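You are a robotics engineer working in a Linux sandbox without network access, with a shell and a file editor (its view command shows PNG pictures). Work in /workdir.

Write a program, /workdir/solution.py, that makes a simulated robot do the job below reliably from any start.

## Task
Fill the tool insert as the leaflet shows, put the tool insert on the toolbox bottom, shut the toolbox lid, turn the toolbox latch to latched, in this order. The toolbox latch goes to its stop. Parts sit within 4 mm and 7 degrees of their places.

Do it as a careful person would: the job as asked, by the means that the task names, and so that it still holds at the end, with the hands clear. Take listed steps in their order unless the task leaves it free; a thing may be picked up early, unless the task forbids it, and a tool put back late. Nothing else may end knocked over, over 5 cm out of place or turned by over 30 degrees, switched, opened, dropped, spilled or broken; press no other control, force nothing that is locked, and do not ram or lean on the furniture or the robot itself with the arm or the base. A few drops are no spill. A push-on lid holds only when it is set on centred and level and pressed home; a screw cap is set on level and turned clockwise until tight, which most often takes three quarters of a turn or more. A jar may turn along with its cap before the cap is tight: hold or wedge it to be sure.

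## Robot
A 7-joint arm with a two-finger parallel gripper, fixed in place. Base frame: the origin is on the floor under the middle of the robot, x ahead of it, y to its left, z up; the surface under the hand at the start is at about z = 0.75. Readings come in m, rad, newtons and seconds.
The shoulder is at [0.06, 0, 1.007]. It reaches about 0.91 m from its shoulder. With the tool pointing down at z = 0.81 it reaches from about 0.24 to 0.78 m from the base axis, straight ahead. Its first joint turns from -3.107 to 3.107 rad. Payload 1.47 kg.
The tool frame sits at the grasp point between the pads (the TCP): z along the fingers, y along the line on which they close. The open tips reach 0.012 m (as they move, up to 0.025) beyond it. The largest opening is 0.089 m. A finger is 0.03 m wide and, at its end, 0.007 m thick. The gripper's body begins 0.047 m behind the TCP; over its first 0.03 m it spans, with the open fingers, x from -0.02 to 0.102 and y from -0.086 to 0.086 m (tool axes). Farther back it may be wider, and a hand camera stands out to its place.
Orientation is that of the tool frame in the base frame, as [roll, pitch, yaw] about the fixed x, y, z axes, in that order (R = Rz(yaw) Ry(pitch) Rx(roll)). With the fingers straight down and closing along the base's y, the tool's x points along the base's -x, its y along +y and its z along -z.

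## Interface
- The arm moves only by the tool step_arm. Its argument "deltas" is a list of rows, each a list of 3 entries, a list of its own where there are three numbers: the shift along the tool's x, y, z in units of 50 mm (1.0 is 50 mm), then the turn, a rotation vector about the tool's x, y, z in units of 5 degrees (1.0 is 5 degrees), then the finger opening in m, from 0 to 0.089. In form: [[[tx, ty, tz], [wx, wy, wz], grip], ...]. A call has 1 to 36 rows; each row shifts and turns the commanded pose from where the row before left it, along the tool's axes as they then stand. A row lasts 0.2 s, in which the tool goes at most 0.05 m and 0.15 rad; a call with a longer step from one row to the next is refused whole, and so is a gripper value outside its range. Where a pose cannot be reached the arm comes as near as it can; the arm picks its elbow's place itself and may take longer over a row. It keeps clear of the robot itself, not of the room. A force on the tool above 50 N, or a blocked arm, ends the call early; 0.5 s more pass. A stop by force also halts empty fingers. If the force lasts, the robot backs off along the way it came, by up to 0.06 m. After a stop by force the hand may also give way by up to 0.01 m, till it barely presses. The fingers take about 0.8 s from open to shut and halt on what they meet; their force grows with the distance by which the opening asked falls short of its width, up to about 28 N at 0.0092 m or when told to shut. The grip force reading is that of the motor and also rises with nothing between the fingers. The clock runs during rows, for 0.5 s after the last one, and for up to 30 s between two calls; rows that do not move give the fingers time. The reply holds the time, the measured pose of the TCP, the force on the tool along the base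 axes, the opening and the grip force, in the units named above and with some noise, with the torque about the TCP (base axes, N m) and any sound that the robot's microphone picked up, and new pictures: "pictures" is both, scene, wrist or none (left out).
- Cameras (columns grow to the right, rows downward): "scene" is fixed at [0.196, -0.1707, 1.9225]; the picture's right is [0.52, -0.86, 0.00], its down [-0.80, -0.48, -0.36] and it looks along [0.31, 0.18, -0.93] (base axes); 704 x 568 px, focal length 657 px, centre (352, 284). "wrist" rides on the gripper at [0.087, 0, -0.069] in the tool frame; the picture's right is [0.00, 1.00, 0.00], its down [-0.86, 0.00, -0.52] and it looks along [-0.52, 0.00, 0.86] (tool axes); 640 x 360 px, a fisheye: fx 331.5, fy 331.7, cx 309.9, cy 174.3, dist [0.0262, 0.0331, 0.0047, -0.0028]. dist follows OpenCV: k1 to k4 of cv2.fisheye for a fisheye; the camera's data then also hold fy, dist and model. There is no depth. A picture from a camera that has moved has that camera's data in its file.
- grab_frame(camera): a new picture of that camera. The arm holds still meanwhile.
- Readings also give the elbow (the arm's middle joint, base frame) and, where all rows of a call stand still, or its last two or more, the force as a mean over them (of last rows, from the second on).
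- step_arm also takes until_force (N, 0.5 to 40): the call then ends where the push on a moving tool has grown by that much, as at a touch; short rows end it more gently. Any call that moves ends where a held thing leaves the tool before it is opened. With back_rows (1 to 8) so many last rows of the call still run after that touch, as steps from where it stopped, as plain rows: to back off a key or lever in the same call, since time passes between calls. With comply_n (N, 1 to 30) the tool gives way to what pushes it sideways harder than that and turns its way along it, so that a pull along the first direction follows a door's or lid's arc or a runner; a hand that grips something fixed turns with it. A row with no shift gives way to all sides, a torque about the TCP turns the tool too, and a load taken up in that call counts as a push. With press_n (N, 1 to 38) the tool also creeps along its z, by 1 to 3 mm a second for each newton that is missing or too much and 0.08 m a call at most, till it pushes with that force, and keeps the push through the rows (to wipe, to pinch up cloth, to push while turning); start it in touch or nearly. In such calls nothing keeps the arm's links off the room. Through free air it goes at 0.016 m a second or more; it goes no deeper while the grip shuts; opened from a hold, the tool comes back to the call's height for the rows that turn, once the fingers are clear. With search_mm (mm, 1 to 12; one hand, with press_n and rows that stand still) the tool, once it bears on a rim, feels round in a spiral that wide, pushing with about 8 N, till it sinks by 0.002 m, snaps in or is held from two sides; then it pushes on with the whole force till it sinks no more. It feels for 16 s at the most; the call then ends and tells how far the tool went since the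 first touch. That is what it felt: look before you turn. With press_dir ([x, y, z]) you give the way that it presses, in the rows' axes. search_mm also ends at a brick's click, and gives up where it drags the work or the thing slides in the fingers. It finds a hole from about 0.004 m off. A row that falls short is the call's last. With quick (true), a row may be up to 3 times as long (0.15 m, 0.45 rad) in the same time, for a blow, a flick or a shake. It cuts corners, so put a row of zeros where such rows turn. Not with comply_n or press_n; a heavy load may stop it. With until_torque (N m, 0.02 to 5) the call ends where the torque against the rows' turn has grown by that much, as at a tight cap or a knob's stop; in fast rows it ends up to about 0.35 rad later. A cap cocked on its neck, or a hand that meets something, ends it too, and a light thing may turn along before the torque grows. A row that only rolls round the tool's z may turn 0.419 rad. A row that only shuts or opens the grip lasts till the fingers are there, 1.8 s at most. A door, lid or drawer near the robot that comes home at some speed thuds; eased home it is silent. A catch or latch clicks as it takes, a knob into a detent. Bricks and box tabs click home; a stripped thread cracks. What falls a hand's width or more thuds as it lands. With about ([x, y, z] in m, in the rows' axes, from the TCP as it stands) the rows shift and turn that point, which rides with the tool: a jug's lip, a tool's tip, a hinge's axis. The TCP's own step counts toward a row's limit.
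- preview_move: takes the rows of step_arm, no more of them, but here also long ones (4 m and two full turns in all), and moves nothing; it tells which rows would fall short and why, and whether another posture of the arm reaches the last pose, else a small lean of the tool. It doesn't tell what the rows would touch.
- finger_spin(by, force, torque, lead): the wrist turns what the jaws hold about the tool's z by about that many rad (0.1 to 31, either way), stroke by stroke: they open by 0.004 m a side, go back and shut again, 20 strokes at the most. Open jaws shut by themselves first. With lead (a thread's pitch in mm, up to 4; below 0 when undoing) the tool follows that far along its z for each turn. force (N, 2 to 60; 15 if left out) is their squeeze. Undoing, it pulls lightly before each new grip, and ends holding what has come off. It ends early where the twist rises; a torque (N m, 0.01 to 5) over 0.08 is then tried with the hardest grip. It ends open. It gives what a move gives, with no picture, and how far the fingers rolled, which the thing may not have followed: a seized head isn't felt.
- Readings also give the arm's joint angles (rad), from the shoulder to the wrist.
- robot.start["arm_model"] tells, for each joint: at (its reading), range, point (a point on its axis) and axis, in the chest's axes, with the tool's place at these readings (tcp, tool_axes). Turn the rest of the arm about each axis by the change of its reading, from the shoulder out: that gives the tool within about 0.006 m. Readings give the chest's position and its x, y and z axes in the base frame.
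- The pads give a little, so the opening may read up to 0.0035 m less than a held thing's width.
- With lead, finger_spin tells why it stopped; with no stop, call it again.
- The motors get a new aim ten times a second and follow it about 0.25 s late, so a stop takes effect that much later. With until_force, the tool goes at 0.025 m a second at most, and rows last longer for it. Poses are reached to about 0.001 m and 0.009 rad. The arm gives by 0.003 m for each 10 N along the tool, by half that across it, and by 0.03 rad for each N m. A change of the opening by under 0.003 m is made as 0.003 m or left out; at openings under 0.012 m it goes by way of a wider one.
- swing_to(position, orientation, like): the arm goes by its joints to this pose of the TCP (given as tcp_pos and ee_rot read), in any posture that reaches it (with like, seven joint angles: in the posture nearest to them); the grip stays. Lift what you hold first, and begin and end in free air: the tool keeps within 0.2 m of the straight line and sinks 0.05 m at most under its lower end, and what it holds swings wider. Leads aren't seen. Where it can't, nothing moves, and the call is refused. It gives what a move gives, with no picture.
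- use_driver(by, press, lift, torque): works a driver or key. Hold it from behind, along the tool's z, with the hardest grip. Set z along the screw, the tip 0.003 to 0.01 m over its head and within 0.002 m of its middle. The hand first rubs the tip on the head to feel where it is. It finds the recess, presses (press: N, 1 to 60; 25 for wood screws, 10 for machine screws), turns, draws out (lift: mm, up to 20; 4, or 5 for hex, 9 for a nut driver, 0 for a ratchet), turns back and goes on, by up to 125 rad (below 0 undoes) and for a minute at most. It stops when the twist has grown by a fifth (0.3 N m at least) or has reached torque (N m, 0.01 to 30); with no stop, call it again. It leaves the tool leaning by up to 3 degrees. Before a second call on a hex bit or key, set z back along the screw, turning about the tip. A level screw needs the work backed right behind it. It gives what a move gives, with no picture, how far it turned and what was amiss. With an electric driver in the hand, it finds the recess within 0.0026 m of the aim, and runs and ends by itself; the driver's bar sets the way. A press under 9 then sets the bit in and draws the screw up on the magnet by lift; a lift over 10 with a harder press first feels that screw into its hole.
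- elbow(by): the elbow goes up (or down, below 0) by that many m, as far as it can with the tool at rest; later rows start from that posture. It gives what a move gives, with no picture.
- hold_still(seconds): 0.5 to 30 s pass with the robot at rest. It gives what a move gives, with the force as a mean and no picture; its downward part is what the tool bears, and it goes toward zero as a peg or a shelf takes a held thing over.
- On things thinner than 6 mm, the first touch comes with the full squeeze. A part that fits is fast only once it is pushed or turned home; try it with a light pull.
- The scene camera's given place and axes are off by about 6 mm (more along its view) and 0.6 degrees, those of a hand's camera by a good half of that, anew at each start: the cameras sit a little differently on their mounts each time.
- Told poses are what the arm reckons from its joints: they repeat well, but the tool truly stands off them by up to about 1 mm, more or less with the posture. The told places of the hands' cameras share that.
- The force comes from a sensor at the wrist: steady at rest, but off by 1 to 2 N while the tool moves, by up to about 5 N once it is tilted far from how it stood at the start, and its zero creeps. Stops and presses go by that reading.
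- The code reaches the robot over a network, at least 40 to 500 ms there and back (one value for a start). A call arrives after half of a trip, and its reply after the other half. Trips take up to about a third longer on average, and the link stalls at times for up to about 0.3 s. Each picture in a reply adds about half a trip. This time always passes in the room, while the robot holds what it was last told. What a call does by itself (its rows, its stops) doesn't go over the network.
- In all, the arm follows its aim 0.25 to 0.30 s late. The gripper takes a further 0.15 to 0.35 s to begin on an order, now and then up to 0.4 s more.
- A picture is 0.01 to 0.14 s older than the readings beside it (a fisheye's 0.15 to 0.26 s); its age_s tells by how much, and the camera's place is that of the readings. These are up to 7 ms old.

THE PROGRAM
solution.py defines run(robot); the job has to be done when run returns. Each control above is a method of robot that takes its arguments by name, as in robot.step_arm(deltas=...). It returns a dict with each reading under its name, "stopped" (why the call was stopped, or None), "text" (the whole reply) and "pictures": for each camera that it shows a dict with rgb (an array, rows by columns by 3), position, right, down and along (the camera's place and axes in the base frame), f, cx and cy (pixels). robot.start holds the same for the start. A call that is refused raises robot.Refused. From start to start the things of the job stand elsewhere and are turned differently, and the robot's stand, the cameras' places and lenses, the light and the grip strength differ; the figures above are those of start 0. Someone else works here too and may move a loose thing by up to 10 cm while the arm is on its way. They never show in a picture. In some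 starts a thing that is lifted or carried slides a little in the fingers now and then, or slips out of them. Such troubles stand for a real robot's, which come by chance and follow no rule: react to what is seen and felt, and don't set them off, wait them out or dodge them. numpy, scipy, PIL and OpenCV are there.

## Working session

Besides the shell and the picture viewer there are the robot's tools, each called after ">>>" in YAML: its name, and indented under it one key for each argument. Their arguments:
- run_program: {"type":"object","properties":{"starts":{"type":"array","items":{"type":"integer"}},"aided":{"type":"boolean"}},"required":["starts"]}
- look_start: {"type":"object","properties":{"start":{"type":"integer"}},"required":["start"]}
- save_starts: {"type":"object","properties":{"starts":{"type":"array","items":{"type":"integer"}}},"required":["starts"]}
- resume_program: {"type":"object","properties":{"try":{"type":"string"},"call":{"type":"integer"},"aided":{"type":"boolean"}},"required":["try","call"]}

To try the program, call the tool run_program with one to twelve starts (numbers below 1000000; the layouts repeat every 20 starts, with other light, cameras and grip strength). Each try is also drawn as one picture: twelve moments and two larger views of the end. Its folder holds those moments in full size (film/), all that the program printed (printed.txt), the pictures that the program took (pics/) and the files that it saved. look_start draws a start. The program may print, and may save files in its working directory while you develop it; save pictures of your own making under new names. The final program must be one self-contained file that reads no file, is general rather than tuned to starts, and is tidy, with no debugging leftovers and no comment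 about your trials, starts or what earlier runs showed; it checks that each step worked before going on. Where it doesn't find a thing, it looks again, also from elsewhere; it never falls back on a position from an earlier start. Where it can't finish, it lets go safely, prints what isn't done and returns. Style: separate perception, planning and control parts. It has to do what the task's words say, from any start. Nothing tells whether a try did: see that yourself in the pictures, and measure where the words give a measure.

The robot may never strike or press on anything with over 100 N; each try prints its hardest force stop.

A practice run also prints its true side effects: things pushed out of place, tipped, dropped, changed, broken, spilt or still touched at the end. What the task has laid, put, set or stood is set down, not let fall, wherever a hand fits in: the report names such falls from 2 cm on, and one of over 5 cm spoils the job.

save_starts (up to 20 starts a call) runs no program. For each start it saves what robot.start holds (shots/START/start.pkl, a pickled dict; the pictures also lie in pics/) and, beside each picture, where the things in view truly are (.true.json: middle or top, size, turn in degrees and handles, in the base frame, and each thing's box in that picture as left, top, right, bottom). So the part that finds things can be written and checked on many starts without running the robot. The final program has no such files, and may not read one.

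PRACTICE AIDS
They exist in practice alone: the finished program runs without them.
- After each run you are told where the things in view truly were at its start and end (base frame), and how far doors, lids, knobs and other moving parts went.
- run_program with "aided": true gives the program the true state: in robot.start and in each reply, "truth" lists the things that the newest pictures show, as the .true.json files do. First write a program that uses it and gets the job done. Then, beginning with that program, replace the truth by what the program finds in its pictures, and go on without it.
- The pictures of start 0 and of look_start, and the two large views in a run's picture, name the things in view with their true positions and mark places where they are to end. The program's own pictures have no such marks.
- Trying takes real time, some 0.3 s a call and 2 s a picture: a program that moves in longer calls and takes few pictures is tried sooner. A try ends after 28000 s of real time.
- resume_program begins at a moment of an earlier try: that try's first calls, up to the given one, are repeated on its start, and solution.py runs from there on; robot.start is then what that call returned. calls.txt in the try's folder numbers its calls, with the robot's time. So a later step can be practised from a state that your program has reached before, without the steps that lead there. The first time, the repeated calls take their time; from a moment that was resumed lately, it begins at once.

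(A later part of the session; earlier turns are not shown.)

>>> run_program:
  starts: [180,181,182,183,184,185,187,188,190,194]
  aided: true

```text
start 180: the program ran to its end; ended at 2165 s after 765 calls; force stops 0; side effects: none; picture: runs/030_start180/film.png
truly, at the start (base frame, m): tool insert middle [0.482, 0.04, 0.782], turned -17.0 degrees; big cross-head screwdriver middle [0.495, -0.257, 0.76], turned -97.0 degrees; mains tester screwdriver middle [0.589, -0.204, 0.756], turned -58.0 degrees; slim flat screwdriver middle [0.622, -0.36, 0.755], turned -75.0 degrees; slim cross-head screwdriver middle [0.499, -0.47, 0.755], turned 47.0 degrees; red wrench socket middle [0.681, 0.008, 0.771], turned 12.0 degrees; yellow wrench socket middle [0.667, 0.046, 0.771], turned 28.0 degrees; green wrench socket middle [0.698, -0.041, 0.771], turned -90.0 degrees; white wrench socket middle [0.642, -0.041, 0.771], turned -90.0 degrees; purple wrench socket middle [0.718, 0.011, 0.771], turned 109.0 degrees; pink wrench socket middle [0.642, 0.005, 0.771], turned -90.0 degrees; toolbox lid middle [0.685, 0.293, 0.897], turned to 120.0 degrees (shut 0.0, open 120.0); toolbox latch middle [0.481, 0.351, 0.81], turned to 160.0 degrees (shut 0.0, open 160.0); left tray link middle [0.631, 0.443, 0.851], turned to 120.0 degrees (shut 0.0, open 120.0); toolbox tray middle [0.636, 0.311, 0.866], turned to 120.0 degrees (shut 0.0, open 120.0); toolbox middle [0.552, 0.33, 0.797], turned -106.0 degrees
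truly, at the end (base frame, m): tool insert middle [0.48, 0.038, 0.782], turned -18.0 degrees; big cross-head screwdriver middle [0.44, 0.016, 0.77], turned -18.0 degrees; mains tester screwdriver middle [0.46, 0.042, 0.769], turned 162.0 degrees; slim flat screwdriver middle [0.446, 0.069, 0.768], turned -18.0 degrees; slim cross-head screwdriver middle [0.473, 0.083, 0.768], turned 162.0 degrees; red wrench socket middle [0.533, 0.031, 0.826], turned -140.0 degrees; green wrench socket middle [0.535, -0.015, 0.766], turned -153.0 degrees; white wrench socket middle [0.457, -0.144, 0.758], turned 160.0 degrees; pink wrench socket middle [0.564, -0.024, 0.766], turned -93.0 degrees; toolbox lid middle [0.685, 0.293, 0.897], turned to 120.0 degrees (shut 0.0, open 120.0); toolbox latch middle [0.481, 0.351, 0.81], turned to 160.0 degrees (shut 0.0, open 160.0); tester flag label middle [0.449, 0.066, 0.773], turned to -13.1 degrees (shut 0.0, open 170.0); socket board middle [0.672, 0.006, 0.754], turned -91.0 degrees; right tray link middle [0.56, 0.193, 0.851], turned to 120.0 degrees (shut 0.0, open 120.0); leaflet middle [0.859, -0.15, 0.883], turned -86.0 degrees
truly, parts that move: toolbox lid turns from 0 (shut) to 120 (open) degrees: 120 at the start, 120 to 120 on the way, 120 at the end; toolbox latch turns from 0 (shut) to 160 (open) degrees: 160 at the start, 160 to 160 on the way, 160 at the end; left tray link turns from 0 (shut) to 120 (open) degrees: 120 at the start, 120 to 120 on the way, 120 at the end; toolbox tray turns from 0 (shut) to 120 (open) degrees: 120 at the start, 120 to 120 on the way, 120 at the end; right tray link turns from 0 (shut) to 120 (open) degrees: 120 at the start, 120 to 120 on the way, 120 at the end; tester flag label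 turns from 0 (shut) to 170 (open) degrees: 4 at the start, -13.4 to 4.1 on the way, -13.1 at the end; toolbox handle turns from 0 (shut) to 90 (open) degrees: 0.1 at the start, 0.1 to 0.1 on the way, 0.1 at the end
Setback: the slim flat screwdriver slipped out of the fingers
Setback: the fingers have no room
Setback: the yellow socket isn't where it was
Setback: the red socket slipped out of the fingers
Setback: the hand was stopped on its way
Setback: the white socket slipped out of the fingers
Setback: the fingers didn't get hold of the white socket
Setback: the white socket isn't where it was
Not done: filling the tool insert, putting the insert into the toolbox, shutting the lid, latching the toolbox (the white socket isn't where it was).

start 181: the program ran to its end; ended at 1147 s after 447 calls; force stops 0; side effects: none; picture: runs/030_start181/film.png
truly, at the start (base frame, m): tool insert middle [0.536, 0.012, 0.782], turned -178.0 degrees; big cross-head screwdriver middle [0.523, -0.176, 0.76], turned -62.0 degrees; mains tester screwdriver middle [0.656, -0.22, 0.756], turned -82.0 degrees; slim flat screwdriver middle [0.566, -0.32, 0.755], turned 44.0 degrees; slim cross-head screwdriver middle [0.546, -0.402, 0.755], turned 54.0 degrees; red wrench socket middle [0.732, 0.046, 0.771], turned 34.0 degrees; yellow wrench socket middle [0.763, 0.054, 0.771], turned -146.0 degrees; green wrench socket middle [0.748, 0.009, 0.771], turned -90.0 degrees; white wrench socket middle [0.692, 0.009, 0.771], turned -90.0 degrees; purple wrench socket middle [0.719, 0.094, 0.771], turned 119.0 degrees; pink wrench socket middle [0.692, 0.055, 0.771], turned -90.0 degrees; toolbox bottom top [0.608, 0.371, 0.754], turned -79.0 degrees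; toolbox lid middle [0.751, 0.4, 0.897], turned to 120.0 degrees (shut 0.0, open 120.0); toolbox latch middle [0.543, 0.358, 0.81], turned to 160.0 degrees (shut 0.0, open 160.0); tester flag label middle [0.639, -0.241, 0.754], turned to 4.0 degrees (shut 0.0, open 170.0)
truly, at the end (base frame, m): toolbox lid middle [0.625, 0.371, 0.871], turned to -0.0 degrees (shut 0.0, open 120.0); toolbox latch middle [0.545, 0.356, 0.846], turned to -0.0 degrees (shut 0.0, open 160.0); toolbox handle middle [0.653, 0.377, 0.88], turned to -0.0 degrees (shut 0.0, open 90.0); toolbox middle [0.622, 0.371, 0.797], turned -79.0 degrees; socket board middle [0.72, 0.055, 0.754], turned -90.0 degrees
truly, parts that move: toolbox lid turns from 0 (shut) to 120 (open) degrees: 120 at the start, -0 to 120 on the way, -0 at the end; toolbox latch turns from 0 (shut) to 160 (open) degrees: 160 at the start, -0 to 160 on the way, -0 at the end; tester flag label turns from 0 (shut) to 170 (open) degrees: 4 at the start, -5.2 to 4.1 on the way, -4.7 at the end; right tray link turns from 0 (shut) to 120 (open) degrees: 120 at the start, -0 to 120 on the way, -0 at the end; toolbox tray turns from 0 (shut) to 120 (open) degrees: 120 at the start, -0 to 120 on the way, -0 at the end; left tray link turns from 0 (shut) to 120 (open) degrees: 120 at the start, 120 to 120 on the way, 120 at the end; toolbox handle turns from 0 (shut) to 90 (open) degrees: -0 at the start, -0 to -0 on the way, -0 at the end
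Setback: the slim cross-head screwdriver slipped out of the fingers
Setback: the red socket slipped out of the fingers
Done.

start 182: the program ran to its end; ended at 1909 s after 752 calls; force stops 0; side effects: none; picture: runs/030_start182/film.png
truly, at the start (base frame, m): tool insert middle [0.527, 0.045, 0.782], turned 90.0 degrees; big cross-head screwdriver middle [0.502, -0.182, 0.76], turned -93.0 degrees; mains tester screwdriver middle [0.574, -0.19, 0.756], turned -73.0 degrees; slim flat screwdriver middle [0.459, -0.279, 0.755], turned 94.0 degrees; slim cross-head screwdriver middle [0.585, -0.398, 0.755], turned 35.0 degrees; red wrench socket middle [0.698, 0.055, 0.771], turned -90.0 degrees; yellow wrench socket middle [0.656, 0.046, 0.771], turned -173.0 degrees; green wrench socket middle [0.719, 0.009, 0.771], turned 134.0 degrees; white wrench socket middle [0.623, 0.022, 0.771], turned -10.0 degrees; purple wrench socket middle [0.74, 0.102, 0.758], turned 91.0 degrees; pink wrench socket middle [0.673, 0.085, 0.771], turned 21.0 degrees; toolbox bottom top [0.589, 0.385, 0.754], turned -100.0 degrees; toolbox lid middle [0.732, 0.359, 0.897], turned to 120.0 degrees (shut 0.0, open 120.0); toolbox latch middle [0.524, 0.396, 0.81], turned to 160.0 degrees (shut 0.0, open 160.0); tester flag label middle [0.56, -0.214, 0.754], turned to 4.0 degrees (shut 0.0, open 170.0)
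truly, at the end (base frame, m): toolbox lid middle [0.602, 0.38, 0.871], turned to -0.0 degrees (shut 0.0, open 120.0); toolbox latch middle [0.522, 0.394, 0.846], turned to -0.0 degrees (shut 0.0, open 160.0); toolbox handle middle [0.63, 0.375, 0.88], turned to -0.0 degrees (shut 0.0, open 90.0); toolbox middle [0.599, 0.38, 0.797], turned -100.0 degrees
truly, parts that move: toolbox lid turns from 0 (shut) to 120 (open) degrees: 120 at the start, -0 to 120 on the way, -0 at the end; toolbox latch turns from 0 (shut) to 160 (open) degrees: 160 at the start, -0 to 160 on the way, -0 at the end; tester flag label turns from 0 (shut) to 170 (open) degrees: 4 at the start, -5 to 4.1 on the way, -4.5 at the end; right tray link turns from 0 (shut) to 120 (open) degrees: 120 at the start, -0 to 120 on the way, -0 at the end; toolbox tray turns from 0 (shut) to 120 (open) degrees: 120 at the start, -0 to 120 on the way, -0 at the end; left tray link turns from 0 (shut) to 120 (open) degrees: 120 at the start, 120 to 120 on the way, 120 at the end; slotted screw turns from 0 (shut) to 1080 (open) degrees: 1080 at the start, 1080 to 1080 on the way, 1080 at the end; toolbox handle turns from 0 (shut) to 90 (open) degrees: -0 at the start, -0 to -0 on the way, -0 at the end
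Setback: the slim flat screwdriver slipped out of the fingers
Setback: the green socket slipped out of the fingers
Setback: the red socket slipped out of the fingers
Setback: the purple socket slipped out of the fingers
Setback: the purple socket can't be found
Setback: the white socket slipped out of the fingers
Done.

start 183: the program ran to its end; ended at 1438 s after 518 calls; force stops 0; side effects: none; picture: runs/030_start183/film.png
truly, at the start (base frame, m): tool insert middle [0.483, 0.042, 0.782], turned -57.0 degrees; big cross-head screwdriver middle [0.461, -0.176, 0.76], turned -68.0 degrees; mains tester screwdriver middle [0.545, -0.186, 0.756], turned -84.0 degrees; slim flat screwdriver middle [0.45, -0.411, 0.755], turned 95.0 degrees; slim cross-head screwdriver middle [0.611, -0.429, 0.755], turned 17.0 degrees; red wrench socket middle [0.698, 0.005, 0.771], turned -90.0 degrees; yellow wrench socket middle [0.642, 0.051, 0.771], turned -90.0 degrees; green wrench socket middle [0.667, -0.004, 0.771], turned -146.0 degrees; white wrench socket middle [0.655, -0.042, 0.771], turned -169.0 degrees; purple wrench socket middle [0.693, 0.036, 0.771], turned -134.0 degrees; pink wrench socket middle [0.627, 0.012, 0.771], turned -157.0 degrees; toolbox bottom top [0.551, 0.337, 0.754], turned -74.0 degrees; toolbox lid middle [0.691, 0.377, 0.897], turned to 120.0 degrees (shut 0.0, open 120.0); toolbox latch middle [0.487, 0.319, 0.81], turned to 160.0 degrees (shut 0.0, open 160.0)
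truly, at the end (base frame, m): toolbox lid middle [0.56, 0.339, 0.871], turned to -0.0 degrees (shut 0.0, open 120.0); toolbox latch middle [0.482, 0.316, 0.846], turned to -0.0 degrees (shut 0.0, open 160.0); toolbox handle middle [0.588, 0.347, 0.88], turned to -0.0 degrees (shut 0.0, open 90.0); toolbox middle [0.557, 0.338, 0.797], turned -74.0 degrees
truly, parts that move: toolbox lid turns from 0 (shut) to 120 (open) degrees: 120 at the start, -0 to 120 on the way, -0 at the end; toolbox latch turns from 0 (shut) to 160 (open) degrees: 160 at the start, -0 to 160 on the way, -0 at the end; right tray link turns from 0 (shut) to 120 (open) degrees: 120 at the start, -0 to 120 on the way, -0 at the end; toolbox tray turns from 0 (shut) to 120 (open) degrees: 120 at the start, -0 to 120 on the way, -0 at the end; tester flag label turns from 0 (shut) to 170 (open) degrees: 4 at the start, -30.6 to 34.2 on the way, -30.1 at the end; left tray link turns from 0 (shut) to 120 (open) degrees: 120 at the start, 120 to 120 on the way, 120 at the end; toolbox handle turns from 0 (shut) to 90 (open) degrees: -0 at the start, -0 to -0 on the way, -0 at the end
Setback: the mains tester slipped out of the fingers
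Setback: the pink socket slipped out of the fingers
Setback: the white socket slipped out of the fingers
Done.

start 184: the program ran to its end; ended at 931 s after 345 calls; force stops 0; side effects: none; picture: runs/030_start184/film.png
truly, at the start (base frame, m): tool insert middle [0.484, -0.34, 0.782], turned -129.0 degrees; big cross-head screwdriver middle [0.28, -0.447, 0.76], turned -100.0 degrees; mains tester screwdriver middle [0.435, -0.524, 0.756], turned -133.0 degrees; slim flat screwdriver middle [0.321, -0.581, 0.755], turned 49.0 degrees; slim cross-head screwdriver middle [0.123, -0.643, 0.755], turned -34.0 degrees; red wrench socket middle [0.603, -0.455, 0.771], turned -135.0 degrees; yellow wrench socket middle [0.586, -0.37, 0.771], turned -71.0 degrees; green wrench socket middle [0.571, -0.487, 0.771], turned -135.0 degrees; white wrench socket middle [0.552, -0.463, 0.771], turned 27.0 degrees; purple wrench socket middle [0.586, -0.428, 0.771], turned 139.0 degrees; pink wrench socket middle [0.547, -0.404, 0.771], turned 140.0 degrees; toolbox bottom top [0.731, -0.155, 0.754], turned -136.0 degrees; toolbox lid middle [0.833, -0.26, 0.897], turned to 120.0 degrees (shut 0.0, open 120.0); toolbox latch middle [0.685, -0.108, 0.81], turned to 160.0 degrees (shut 0.0, open 160.0)
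truly, at the end (base frame, m): tool insert middle [0.468, -0.289, 0.782], turned -131.0 degrees; big cross-head screwdriver middle [0.463, -0.245, 0.77], turned -130.0 degrees; mains tester screwdriver middle [0.479, -0.273, 0.769], turned 50.0 degrees; slim flat screwdriver middle [0.509, -0.27, 0.768], turned -131.0 degrees; slim cross-head screwdriver middle [0.512, -0.299, 0.768], turned 49.0 degrees; red wrench socket middle [0.603, -0.455, 0.771], turned -135.0 degrees; yellow wrench socket middle [0.395, -0.351, 0.759], turned -57.0 degrees; green wrench socket middle [0.398, -0.32, 0.766], turned -32.0 degrees; white wrench socket middle [0.552, -0.463, 0.771], turned 27.0 degrees; purple wrench socket middle [0.586, -0.428, 0.771], turned 139.0 degrees; pink wrench socket middle [0.547, -0.404, 0.771], turned 140.0 degrees; toolbox bottom top [0.731, -0.155, 0.754], turned -136.0 degrees; toolbox lid middle [0.833, -0.26, 0.897], turned to 120.0 degrees (shut 0.0, open 120.0); toolbox latch middle [0.685, -0.108, 0.81], turned to 160.0 degrees (shut 0.0, open 160.0); tester flag label middle [0.506, -0.272, 0.773], turned to 4.2 degrees (shut 0.0, open 170.0); socket board middle [0.583, -0.435, 0.754], turned -135.0 degrees
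truly, parts that move: toolbox lid turns from 0 (shut) to 120 (open) degrees: 120 at the start, 120 to 120 on the way, 120 at the end; toolbox latch turns from 0 (shut) to 160 (open) degrees: 160 at the start, 160 to 160 on the way, 160 at the end; right tray link turns from 0 (shut) to 120 (open) degrees: 120 at the start, 120 to 120 on the way, 120 at the end; toolbox tray turns from 0 (shut) to 120 (open) degrees: 120 at the start, 120 to 120 on the way, 120 at the end; tester flag label turns from 0 (shut) to 170 (open) degrees: 4 at the start, 4 to 4.2 on the way, 4.2 at the end
Setback: the views of the tool insert don't agree
Setback: the slim cross-head screwdriver slipped out of the fingers
Setback: the yellow socket slipped out of the fingers
Setback: the fingers have no room
Setback: the fingers have no room
Setback: the fingers have no room
Setback: the fingers have no room
Setback: the fingers have no room
Setback: the fingers have no room
Setback: the fingers have no room
Setback: the fingers have no room
Setback: the fingers have no room
Setback: the fingers have no room
Setback: the fingers have no room
Setback: the fingers have no room
Setback: the fingers have no room
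Setback: the fingers have no room
Setback: the fingers have no room
Setback: the fingers have no room
Setback: the fingers have no room
Not done: filling the tool insert, putting the insert into the toolbox, shutting the lid, latching the toolbox (the fingers have no room).

start 185: the program ran to its end; ended at 1247 s after 482 calls; force stops 0; side effects: none; picture: runs/030_start185/film.png
truly, at the start (base frame, m): tool insert middle [0.48, 0.031, 0.782], turned 5.0 degrees; big cross-head screwdriver middle [0.479, -0.205, 0.76], turned -80.0 degrees; mains tester screwdriver middle [0.62, -0.146, 0.756], turned -68.0 degrees; slim flat screwdriver middle [0.605, -0.352, 0.755], turned 45.0 degrees; slim cross-head screwdriver middle [0.537, -0.455, 0.755], turned 44.0 degrees; red wrench socket middle [0.698, 0.005, 0.771], turned -90.0 degrees; yellow wrench socket middle [0.657, 0.037, 0.771], turned -95.0 degrees; green wrench socket middle [0.698, -0.041, 0.771], turned -90.0 degrees; white wrench socket middle [0.642, -0.041, 0.771], turned -90.0 degrees; purple wrench socket middle [0.698, 0.051, 0.771], turned -90.0 degrees; pink wrench socket middle [0.642, 0.005, 0.771], turned -90.0 degrees; toolbox bottom top [0.565, 0.289, 0.754], turned -96.0 degrees; toolbox lid middle [0.71, 0.275, 0.897], turned to 120.0 degrees (shut 0.0, open 120.0); toolbox latch middle [0.499, 0.296, 0.81], turned to 160.0 degrees (shut 0.0, open 160.0); right tray link middle [0.605, 0.155, 0.851], turned to 120.0 degrees (shut 0.0, open 120.0)
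truly, at the end (base frame, m): toolbox lid middle [0.577, 0.283, 0.871], turned to -0.0 degrees (shut 0.0, open 120.0); toolbox latch middle [0.496, 0.292, 0.846], turned to -0.0 degrees (shut 0.0, open 160.0); toolbox handle middle [0.606, 0.281, 0.88], turned to -0.0 degrees (shut 0.0, open 90.0); toolbox middle [0.574, 0.284, 0.797], turned -96.0 degrees
truly, parts that move: toolbox lid turns from 0 (shut) to 120 (open) degrees: 120 at the start, -0 to 120 on the way, -0 at the end; toolbox latch turns from 0 (shut) to 160 (open) degrees: 160 at the start, -0 to 160 on the way, -0 at the end; right tray link turns from 0 (shut) to 120 (open) degrees: 120 at the start, -0 to 120 on the way, -0 at the end; toolbox tray turns from 0 (shut) to 120 (open) degrees: 120 at the start, -0 to 120 on the way, -0 at the end; tester flag label turns from 0 (shut) to 170 (open) degrees: 4 at the start, 2.2 to 4.2 on the way, 2.2 at the end; left tray link turns from 0 (shut) to 120 (open) degrees: 120 at the start, 120 to 120 on the way, 120 at the end; toolbox handle turns from 0 (shut) to 90 (open) degrees: -0 at the start, -0 to -0 on the way, -0 at the end
Setback: the big cross-head screwdriver slipped out of the fingers
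Setback: the pink socket slipped out of the fingers
Setback: the hand was stopped on its way
Setback: the purple socket slipped out of the fingers
Done.

start 187: the program ran to its end; ended at 1773 s after 681 calls; force stops 0; side effects: none; picture: runs/030_start187/film.png
truly, at the start (base frame, m): tool insert middle [0.596, -0.009, 0.782], turned -92.0 degrees; big cross-head screwdriver middle [0.515, -0.226, 0.76], turned -79.0 degrees; mains tester screwdriver middle [0.664, -0.268, 0.756], turned -40.0 degrees; slim flat screwdriver middle [0.535, -0.403, 0.755], turned 77.0 degrees; slim cross-head screwdriver middle [0.674, -0.452, 0.755], turned 71.0 degrees; red wrench socket middle [0.763, -0.005, 0.771], turned -124.0 degrees; yellow wrench socket middle [0.692, 0.051, 0.771], turned -90.0 degrees; green wrench socket middle [0.748, -0.041, 0.771], turned -90.0 degrees; white wrench socket middle [0.692, -0.041, 0.771], turned -90.0 degrees; purple wrench socket middle [0.748, 0.051, 0.771], turned -90.0 degrees; pink wrench socket middle [0.706, 0.021, 0.771], turned -3.0 degrees; toolbox bottom top [0.627, 0.292, 0.754], turned -107.0 degrees; toolbox lid middle [0.767, 0.251, 0.897], turned to 120.0 degrees (shut 0.0, open 120.0); toolbox latch middle [0.564, 0.311, 0.81], turned to 160.0 degrees (shut 0.0, open 160.0); right tray link middle [0.641, 0.153, 0.851], turned to 120.0 degrees (shut 0.0, open 120.0); toolbox tray middle [0.719, 0.269, 0.866], turned to 120.0 degrees (shut 0.0, open 120.0)
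truly, at the end (base frame, m): toolbox lid middle [0.639, 0.296, 0.871], turned to -0.0 degrees (shut 0.0, open 120.0); toolbox latch middle [0.56, 0.316, 0.846], turned to -0.0 degrees (shut 0.0, open 160.0); toolbox handle middle [0.667, 0.289, 0.88], turned to -0.0 degrees (shut 0.0, open 90.0); toolbox middle [0.636, 0.297, 0.797], turned -105.0 degrees
truly, parts that move: toolbox lid turns from 0 (shut) to 120 (open) degrees: 120 at the start, -0 to 120 on the way, -0 at the end; toolbox latch turns from 0 (shut) to 160 (open) degrees: 160 at the start, 0 to 160 on the way, -0 at the end; right tray link turns from 0 (shut) to 120 (open) degrees: 120 at the start, 120 to 120 on the way, 120 at the end; toolbox tray turns from 0 (shut) to 120 (open) degrees: 120 at the start, -0 to 120 on the way, -0 at the end; tester flag label turns from 0 (shut) to 170 (open) degrees: 4 at the start, 4 to 175 on the way, 174.8 at the end; left tray link turns from 0 (shut) to 120 (open) degrees: 120 at the start, -0 to 120 on the way, -0 at the end; toolbox handle turns from 0 (shut) to 90 (open) degrees: 0.1 at the start, -0 to 0.1 on the way, -0 at the end
Setback: the views of the tool insert don't agree
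Setback: the mains tester slipped out of the fingers
Setback: the hand was stopped on its way
Setback: the green socket slipped out of the fingers
Setback: the white socket slipped out of the fingers
Done.

start 188: the program ran to its end; ended at 1393 s after 538 calls; force stops 0; side effects: none; picture: runs/030_start188/film.png
truly, at the start (base frame, m): tool insert middle [0.507, 0.008, 0.782], turned 70.0 degrees; big cross-head screwdriver middle [0.482, -0.221, 0.76], turned -68.0 degrees; mains tester screwdriver middle [0.618, -0.229, 0.756], turned -28.0 degrees; slim flat screwdriver middle [0.523, -0.359, 0.755], turned 173.0 degrees; slim cross-head screwdriver middle [0.515, -0.453, 0.755], turned 25.0 degrees; red wrench socket middle [0.717, -0.012, 0.771], turned 11.0 degrees; yellow wrench socket middle [0.672, 0.014, 0.771], turned 174.0 degrees; green wrench socket middle [0.63, 0.054, 0.771], turned -55.0 degrees; white wrench socket middle [0.642, -0.041, 0.771], turned -90.0 degrees; purple wrench socket middle [0.698, 0.051, 0.771], turned -90.0 degrees; pink wrench socket middle [0.642, 0.005, 0.771], turned -90.0 degrees; toolbox lid middle [0.683, 0.393, 0.897], turned to 120.0 degrees (shut 0.0, open 120.0); toolbox latch middle [0.487, 0.312, 0.81], turned to 160.0 degrees (shut 0.0, open 160.0)
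truly, at the end (base frame, m): tool insert middle [0.518, 0.077, 0.782], turned 68.0 degrees; big cross-head screwdriver middle [0.537, 0.036, 0.77], turned 69.0 degrees; mains tester screwdriver middle [0.512, 0.057, 0.769], turned -111.0 degrees; slim flat screwdriver middle [0.485, 0.046, 0.768], turned 68.0 degrees; slim cross-head screwdriver middle [0.473, 0.073, 0.768], turned -112.0 degrees; red wrench socket middle [0.717, -0.012, 0.771], turned 11.0 degrees; yellow wrench socket middle [0.419, 0.227, 0.756], turned -132.0 degrees; green wrench socket middle [0.574, 0.129, 0.766], turned 121.0 degrees; white wrench socket middle [0.642, -0.041, 0.771], turned -90.0 degrees; purple wrench socket middle [0.698, 0.051, 0.771], turned -90.0 degrees; pink wrench socket middle [0.642, 0.005, 0.771], turned -90.0 degrees; toolbox lid middle [0.683, 0.393, 0.897], turned to 120.0 degrees (shut 0.0, open 120.0); toolbox latch middle [0.487, 0.312, 0.81], turned to 160.0 degrees (shut 0.0, open 160.0); toolbox middle [0.556, 0.341, 0.797], turned -68.0 degrees; tester flag label middle [0.487, 0.047, 0.773], turned to 3.9 degrees (shut 0.0, open 170.0); right tray link middle [0.647, 0.237, 0.851], turned to 120.0 degrees (shut 0.0, open 120.0)
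truly, parts that move: toolbox lid turns from 0 (shut) to 120 (open) degrees: 120 at the start, 120 to 120 on the way, 120 at the end; toolbox latch turns from 0 (shut) to 160 (open) degrees: 160 at the start, 160 to 160 on the way, 160 at the end; right tray link turns from 0 (shut) to 120 (open) degrees: 120 at the start, 120 to 120 on the way, 120 at the end; toolbox tray turns from 0 (shut) to 120 (open) degrees: 120 at the start, 120 to 120 on the way, 120 at the end; tester flag label turns from 0 (shut) to 170 (open) degrees: 4 at the start, 3.9 to 4 on the way, 3.9 at the end
Setback: the views of the tool insert don't agree
Setback: the mains tester slipped out of the fingers
Setback: the yellow socket slipped out of the fingers
Setback: the yellow socket slipped out of the fingers
Setback: the yellow socket slipped out of the fingers
Not done: filling the tool insert, putting the insert into the toolbox, shutting the lid, latching the toolbox (the yellow socket slipped out of the fingers).

start 190: the program ran to its end; ended at 1519 s after 525 calls; force stops 0; side effects: none; picture: runs/030_start190/film.png
truly, at the start (base frame, m): tool insert middle [0.577, -0.005, 0.782], turned -100.0 degrees; big cross-head screwdriver middle [0.501, -0.235, 0.76], turned -103.0 degrees; mains tester screwdriver middle [0.659, -0.266, 0.756], turned -40.0 degrees; slim flat screwdriver middle [0.633, -0.424, 0.755], turned 92.0 degrees; slim cross-head screwdriver middle [0.573, -0.522, 0.755], turned 13.0 degrees; red wrench socket middle [0.732, -0.055, 0.771], turned -55.0 degrees; yellow wrench socket middle [0.672, -0.008, 0.771], turned -118.0 degrees; green wrench socket middle [0.719, -0.015, 0.771], turned 6.0 degrees; white wrench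 socket middle [0.766, -0.056, 0.771], turned 16.0 degrees; purple wrench socket middle [0.748, 0.001, 0.771], turned -90.0 degrees; pink wrench socket middle [0.692, -0.045, 0.771], turned -90.0 degrees; toolbox bottom top [0.63, 0.291, 0.754], turned -99.0 degrees; toolbox lid middle [0.775, 0.269, 0.897], turned to 120.0 degrees (shut 0.0, open 120.0); toolbox latch middle [0.565, 0.301, 0.81], turned to 160.0 degrees (shut 0.0, open 160.0)
truly, at the end (base frame, m): toolbox lid middle [0.643, 0.289, 0.871], turned to -0.0 degrees (shut 0.0, open 120.0); toolbox latch middle [0.563, 0.302, 0.846], turned to -0.0 degrees (shut 0.0, open 160.0); toolbox handle middle [0.672, 0.284, 0.88], turned to -0.0 degrees (shut 0.0, open 90.0); toolbox middle [0.64, 0.289, 0.797], turned -99.0 degrees
truly, parts that move: toolbox lid turns from 0 (shut) to 120 (open) degrees: 120 at the start, -0 to 120 on the way, -0 at the end; toolbox latch turns from 0 (shut) to 160 (open) degrees: 160 at the start, -0 to 160 on the way, -0 at the end; right tray link turns from 0 (shut) to 120 (open) degrees: 120 at the start, 120 to 120 on the way, 120 at the end; toolbox tray turns from 0 (shut) to 120 (open) degrees: 120 at the start, -0 to 120 on the way, -0 at the end; tester flag label turns from 0 (shut) to 170 (open) degrees: 4 at the start, -13.3 to 4.1 on the way, -12.7 at the end; left tray link turns from 0 (shut) to 120 (open) degrees: 120 at the start, -0 to 120 on the way, -0 at the end; toolbox handle turns from 0 (shut) to 90 (open) degrees: -0 at the start, -0 to -0 on the way, -0 at the end
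Setback: the big cross-head screwdriver slipped out of the fingers
Setback: the yellow socket slipped out of the fingers
Setback: the purple socket isn't where it was
Setback: the white socket slipped out of the fingers
Done.

start 194: the program ran to its end; ended at 1418 s after 657 calls; force stops 0; side effects: none; picture: runs/030_start194/film.png
truly, at the start (base frame, m): tool insert middle [0.584, 0.093, 0.782], turned -87.0 degrees; big cross-head screwdriver middle [0.532, -0.142, 0.76], turned -73.0 degrees; mains tester screwdriver middle [0.656, -0.136, 0.756], turned -55.0 degrees; slim flat screwdriver middle [0.621, -0.27, 0.755], turned -157.0 degrees; slim cross-head screwdriver middle [0.542, -0.349, 0.755], turned 12.0 degrees; red wrench socket middle [0.729, 0.118, 0.771], turned -15.0 degrees; yellow wrench socket middle [0.699, 0.154, 0.771], turned -93.0 degrees; green wrench socket middle [0.751, 0.059, 0.771], turned -93.0 degrees; white wrench socket middle [0.695, 0.062, 0.771], turned -93.0 degrees; purple wrench socket middle [0.755, 0.151, 0.771], turned -93.0 degrees; pink wrench socket middle [0.697, 0.108, 0.771], turned -93.0 degrees; toolbox bottom top [0.639, 0.391, 0.754], turned -97.0 degrees; toolbox lid middle [0.784, 0.373, 0.897], turned to 120.0 degrees (shut 0.0, open 120.0); toolbox latch middle [0.574, 0.399, 0.81], turned to 160.0 degrees (shut 0.0, open 160.0); right tray link middle [0.676, 0.255, 0.851], turned to 120.0 degrees (shut 0.0, open 120.0)
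truly, at the end (base frame, m): tool insert middle [0.583, 0.094, 0.782], turned -86.0 degrees; big cross-head screwdriver middle [0.425, 0.213, 0.76], turned 119.0 degrees; mains tester screwdriver middle [0.656, -0.136, 0.756], turned -55.0 degrees; slim flat screwdriver middle [0.582, 0.127, 0.77], turned -77.0 degrees; slim cross-head screwdriver middle [0.542, -0.349, 0.755], turned 12.0 degrees; red wrench socket middle [0.729, 0.118, 0.771], turned -15.0 degrees; yellow wrench socket middle [0.699, 0.154, 0.771], turned -93.0 degrees; green wrench socket middle [0.751, 0.059, 0.771], turned -93.0 degrees; white wrench socket middle [0.695, 0.062, 0.771], turned -93.0 degrees; purple wrench socket middle [0.755, 0.151, 0.771], turned -93.0 degrees; pink wrench socket middle [0.697, 0.108, 0.771], turned -93.0 degrees; toolbox bottom top [0.639, 0.391, 0.754], turned -97.0 degrees; toolbox lid middle [0.784, 0.373, 0.897], turned to 120.0 degrees (shut 0.0, open 120.0); toolbox latch middle [0.574, 0.399, 0.81], turned to 160.0 degrees (shut 0.0, open 160.0); left tray link middle [0.708, 0.514, 0.851], turned to 120.0 degrees (shut 0.0, open 120.0); toolbox middle [0.647, 0.39, 0.797], turned -97.0 degrees
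truly, parts that move: toolbox lid turns from 0 (shut) to 120 (open) degrees: 120 at the start, 120 to 120 on the way, 120 at the end; toolbox latch turns from 0 (shut) to 160 (open) degrees: 160 at the start, 160 to 160 on the way, 160 at the end; right tray link turns from 0 (shut) to 120 (open) degrees: 120 at the start, 120 to 120 on the way, 120 at the end; toolbox tray turns from 0 (shut) to 120 (open) degrees: 120 at the start, 120 to 120 on the way, 120 at the end; tester flag label turns from 0 (shut) to 170 (open) degrees: 4 at the start, 4 to 4 on the way, 4 at the end; left tray link turns from 0 (shut) to 120 (open) degrees: 120 at the start, 120 to 120 on the way, 120 at the end
Setback: the slim flat screwdriver slipped out of the fingers
Setback: the slim flat screwdriver can't be found
Setback: the fingers have no room
Setback: the slim flat screwdriver can't be found
Setback: the slim flat screwdriver can't be found
Setback: the fingers have no room
Setback: the fingers have no room
Setback: the fingers have no room
Setback: the fingers have no room
Setback: the fingers have no room
Setback: the fingers have no room
Setback: the fingers have no room
Setback: the fingers have no room
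Setback: the fingers have no room
Setback: the fingers have no room
Setback: the fingers have no room
Setback: the fingers have no room
Not done: filling the tool insert, putting the insert into the toolbox, shutting the lid, latching the toolbox (the fingers have no room).
```

```bash
cd /workdir; ls; wc -l src/*.py; ls runs | tail -15; cat dev/stress.py; cat dev/final.sh
```

```text
__pycache__
dev
pics
runs
shots
solution.py
src
src_old
src_old10
src_old2
src_old3
src_old4
src_old5
src_old6
src_old7
src_old8
src_old9
start0
v
   368 src/a_models.py
   534 src/b_perception.py
   598 src/c_planning.py
    80 src/d_control.py
   512 src/e_job.py
  2092 total
028_start174
028_start176
028_start178
028_start179
029_start178
030_start180
030_start181
030_start182
030_start183
030_start184
030_start185
030_start187
030_start188
030_start190
030_start194

# ---- dev stress: let parts go near their seats, and bias the in-hand estimate of sockets
_S={}
def _plan(self):
    if not _S:
        rng=_S['rng']=np.random.default_rng(int(1e4*np.abs(self.arm.joints).sum()))
        order=list(rng.permutation(6))
        _S['drop']={SOCKETS[order[0]],SOCKETS[order[1]],SCREWDRIVERS[rng.integers(4)]}
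        _S['bias']={SOCKETS[k]:rng.uniform(1.5,3)*circle(12)[rng.integers(12)] for k in order[2:4]}
    return _S['rng']
_put=Worker.put
def put(self):
    rng=_plan(self); thing=self.carried
    if thing in _S['drop'] and self.errand.carrier is INSERT:
        _S['drop'].discard(thing)
        found=self.planner.place_for(self.errand,self.held,give=2.0)
        if found:
            hand=self.planner.way_to_place(self.errand,found[1],self.held)[0]
            hand=shift(*hand[:3,3])@shift(*rng.normal(0,14,2),8)@turn(z=rng.normal(0,0.2))@frame(hand[:3,:3])
            joints=self.planner.posture([hand],self.scene.obstacles(thing))
            if joints is not None:
                self.travel(hand,joints); dbg('DROP',thing.name)
                self.arm.opening=self.errand.width+6
                self.arm.move(shift(*rng.normal(0,8,2))@self.arm.aim,step=3.0); self.arm.fingers(self.errand.width+6); self.arm.fingers(0); self.feel_load()
    return _put(self)
Worker.put=put
_set_down=Worker.set_down
def set_down(self,hand):
    if self.errand.carrier is INSERT and self.carried in _S['bias']:
        dbg('  dab',self.carried.name,_S['bias'][self.carried]); hand=shift(*_S['bias'][self.carried])@hand
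    return _set_down(self,hand)
Worker.set_down=set_down
_let_go=Worker.let_go
def let_go(self):
    _S['bias'].pop(self.carried,None); return _let_go(self)
Worker.let_go=let_go
#!/bin/bash
cd /workdir; cat src/a_models.py src/b_perception.py src/c_planning.py src/d_control.py src/e_job.py > solution.py; python -c "import solution"; awk 'length>120{print FNR": "length}' solution.py; md5sum solution.py
```

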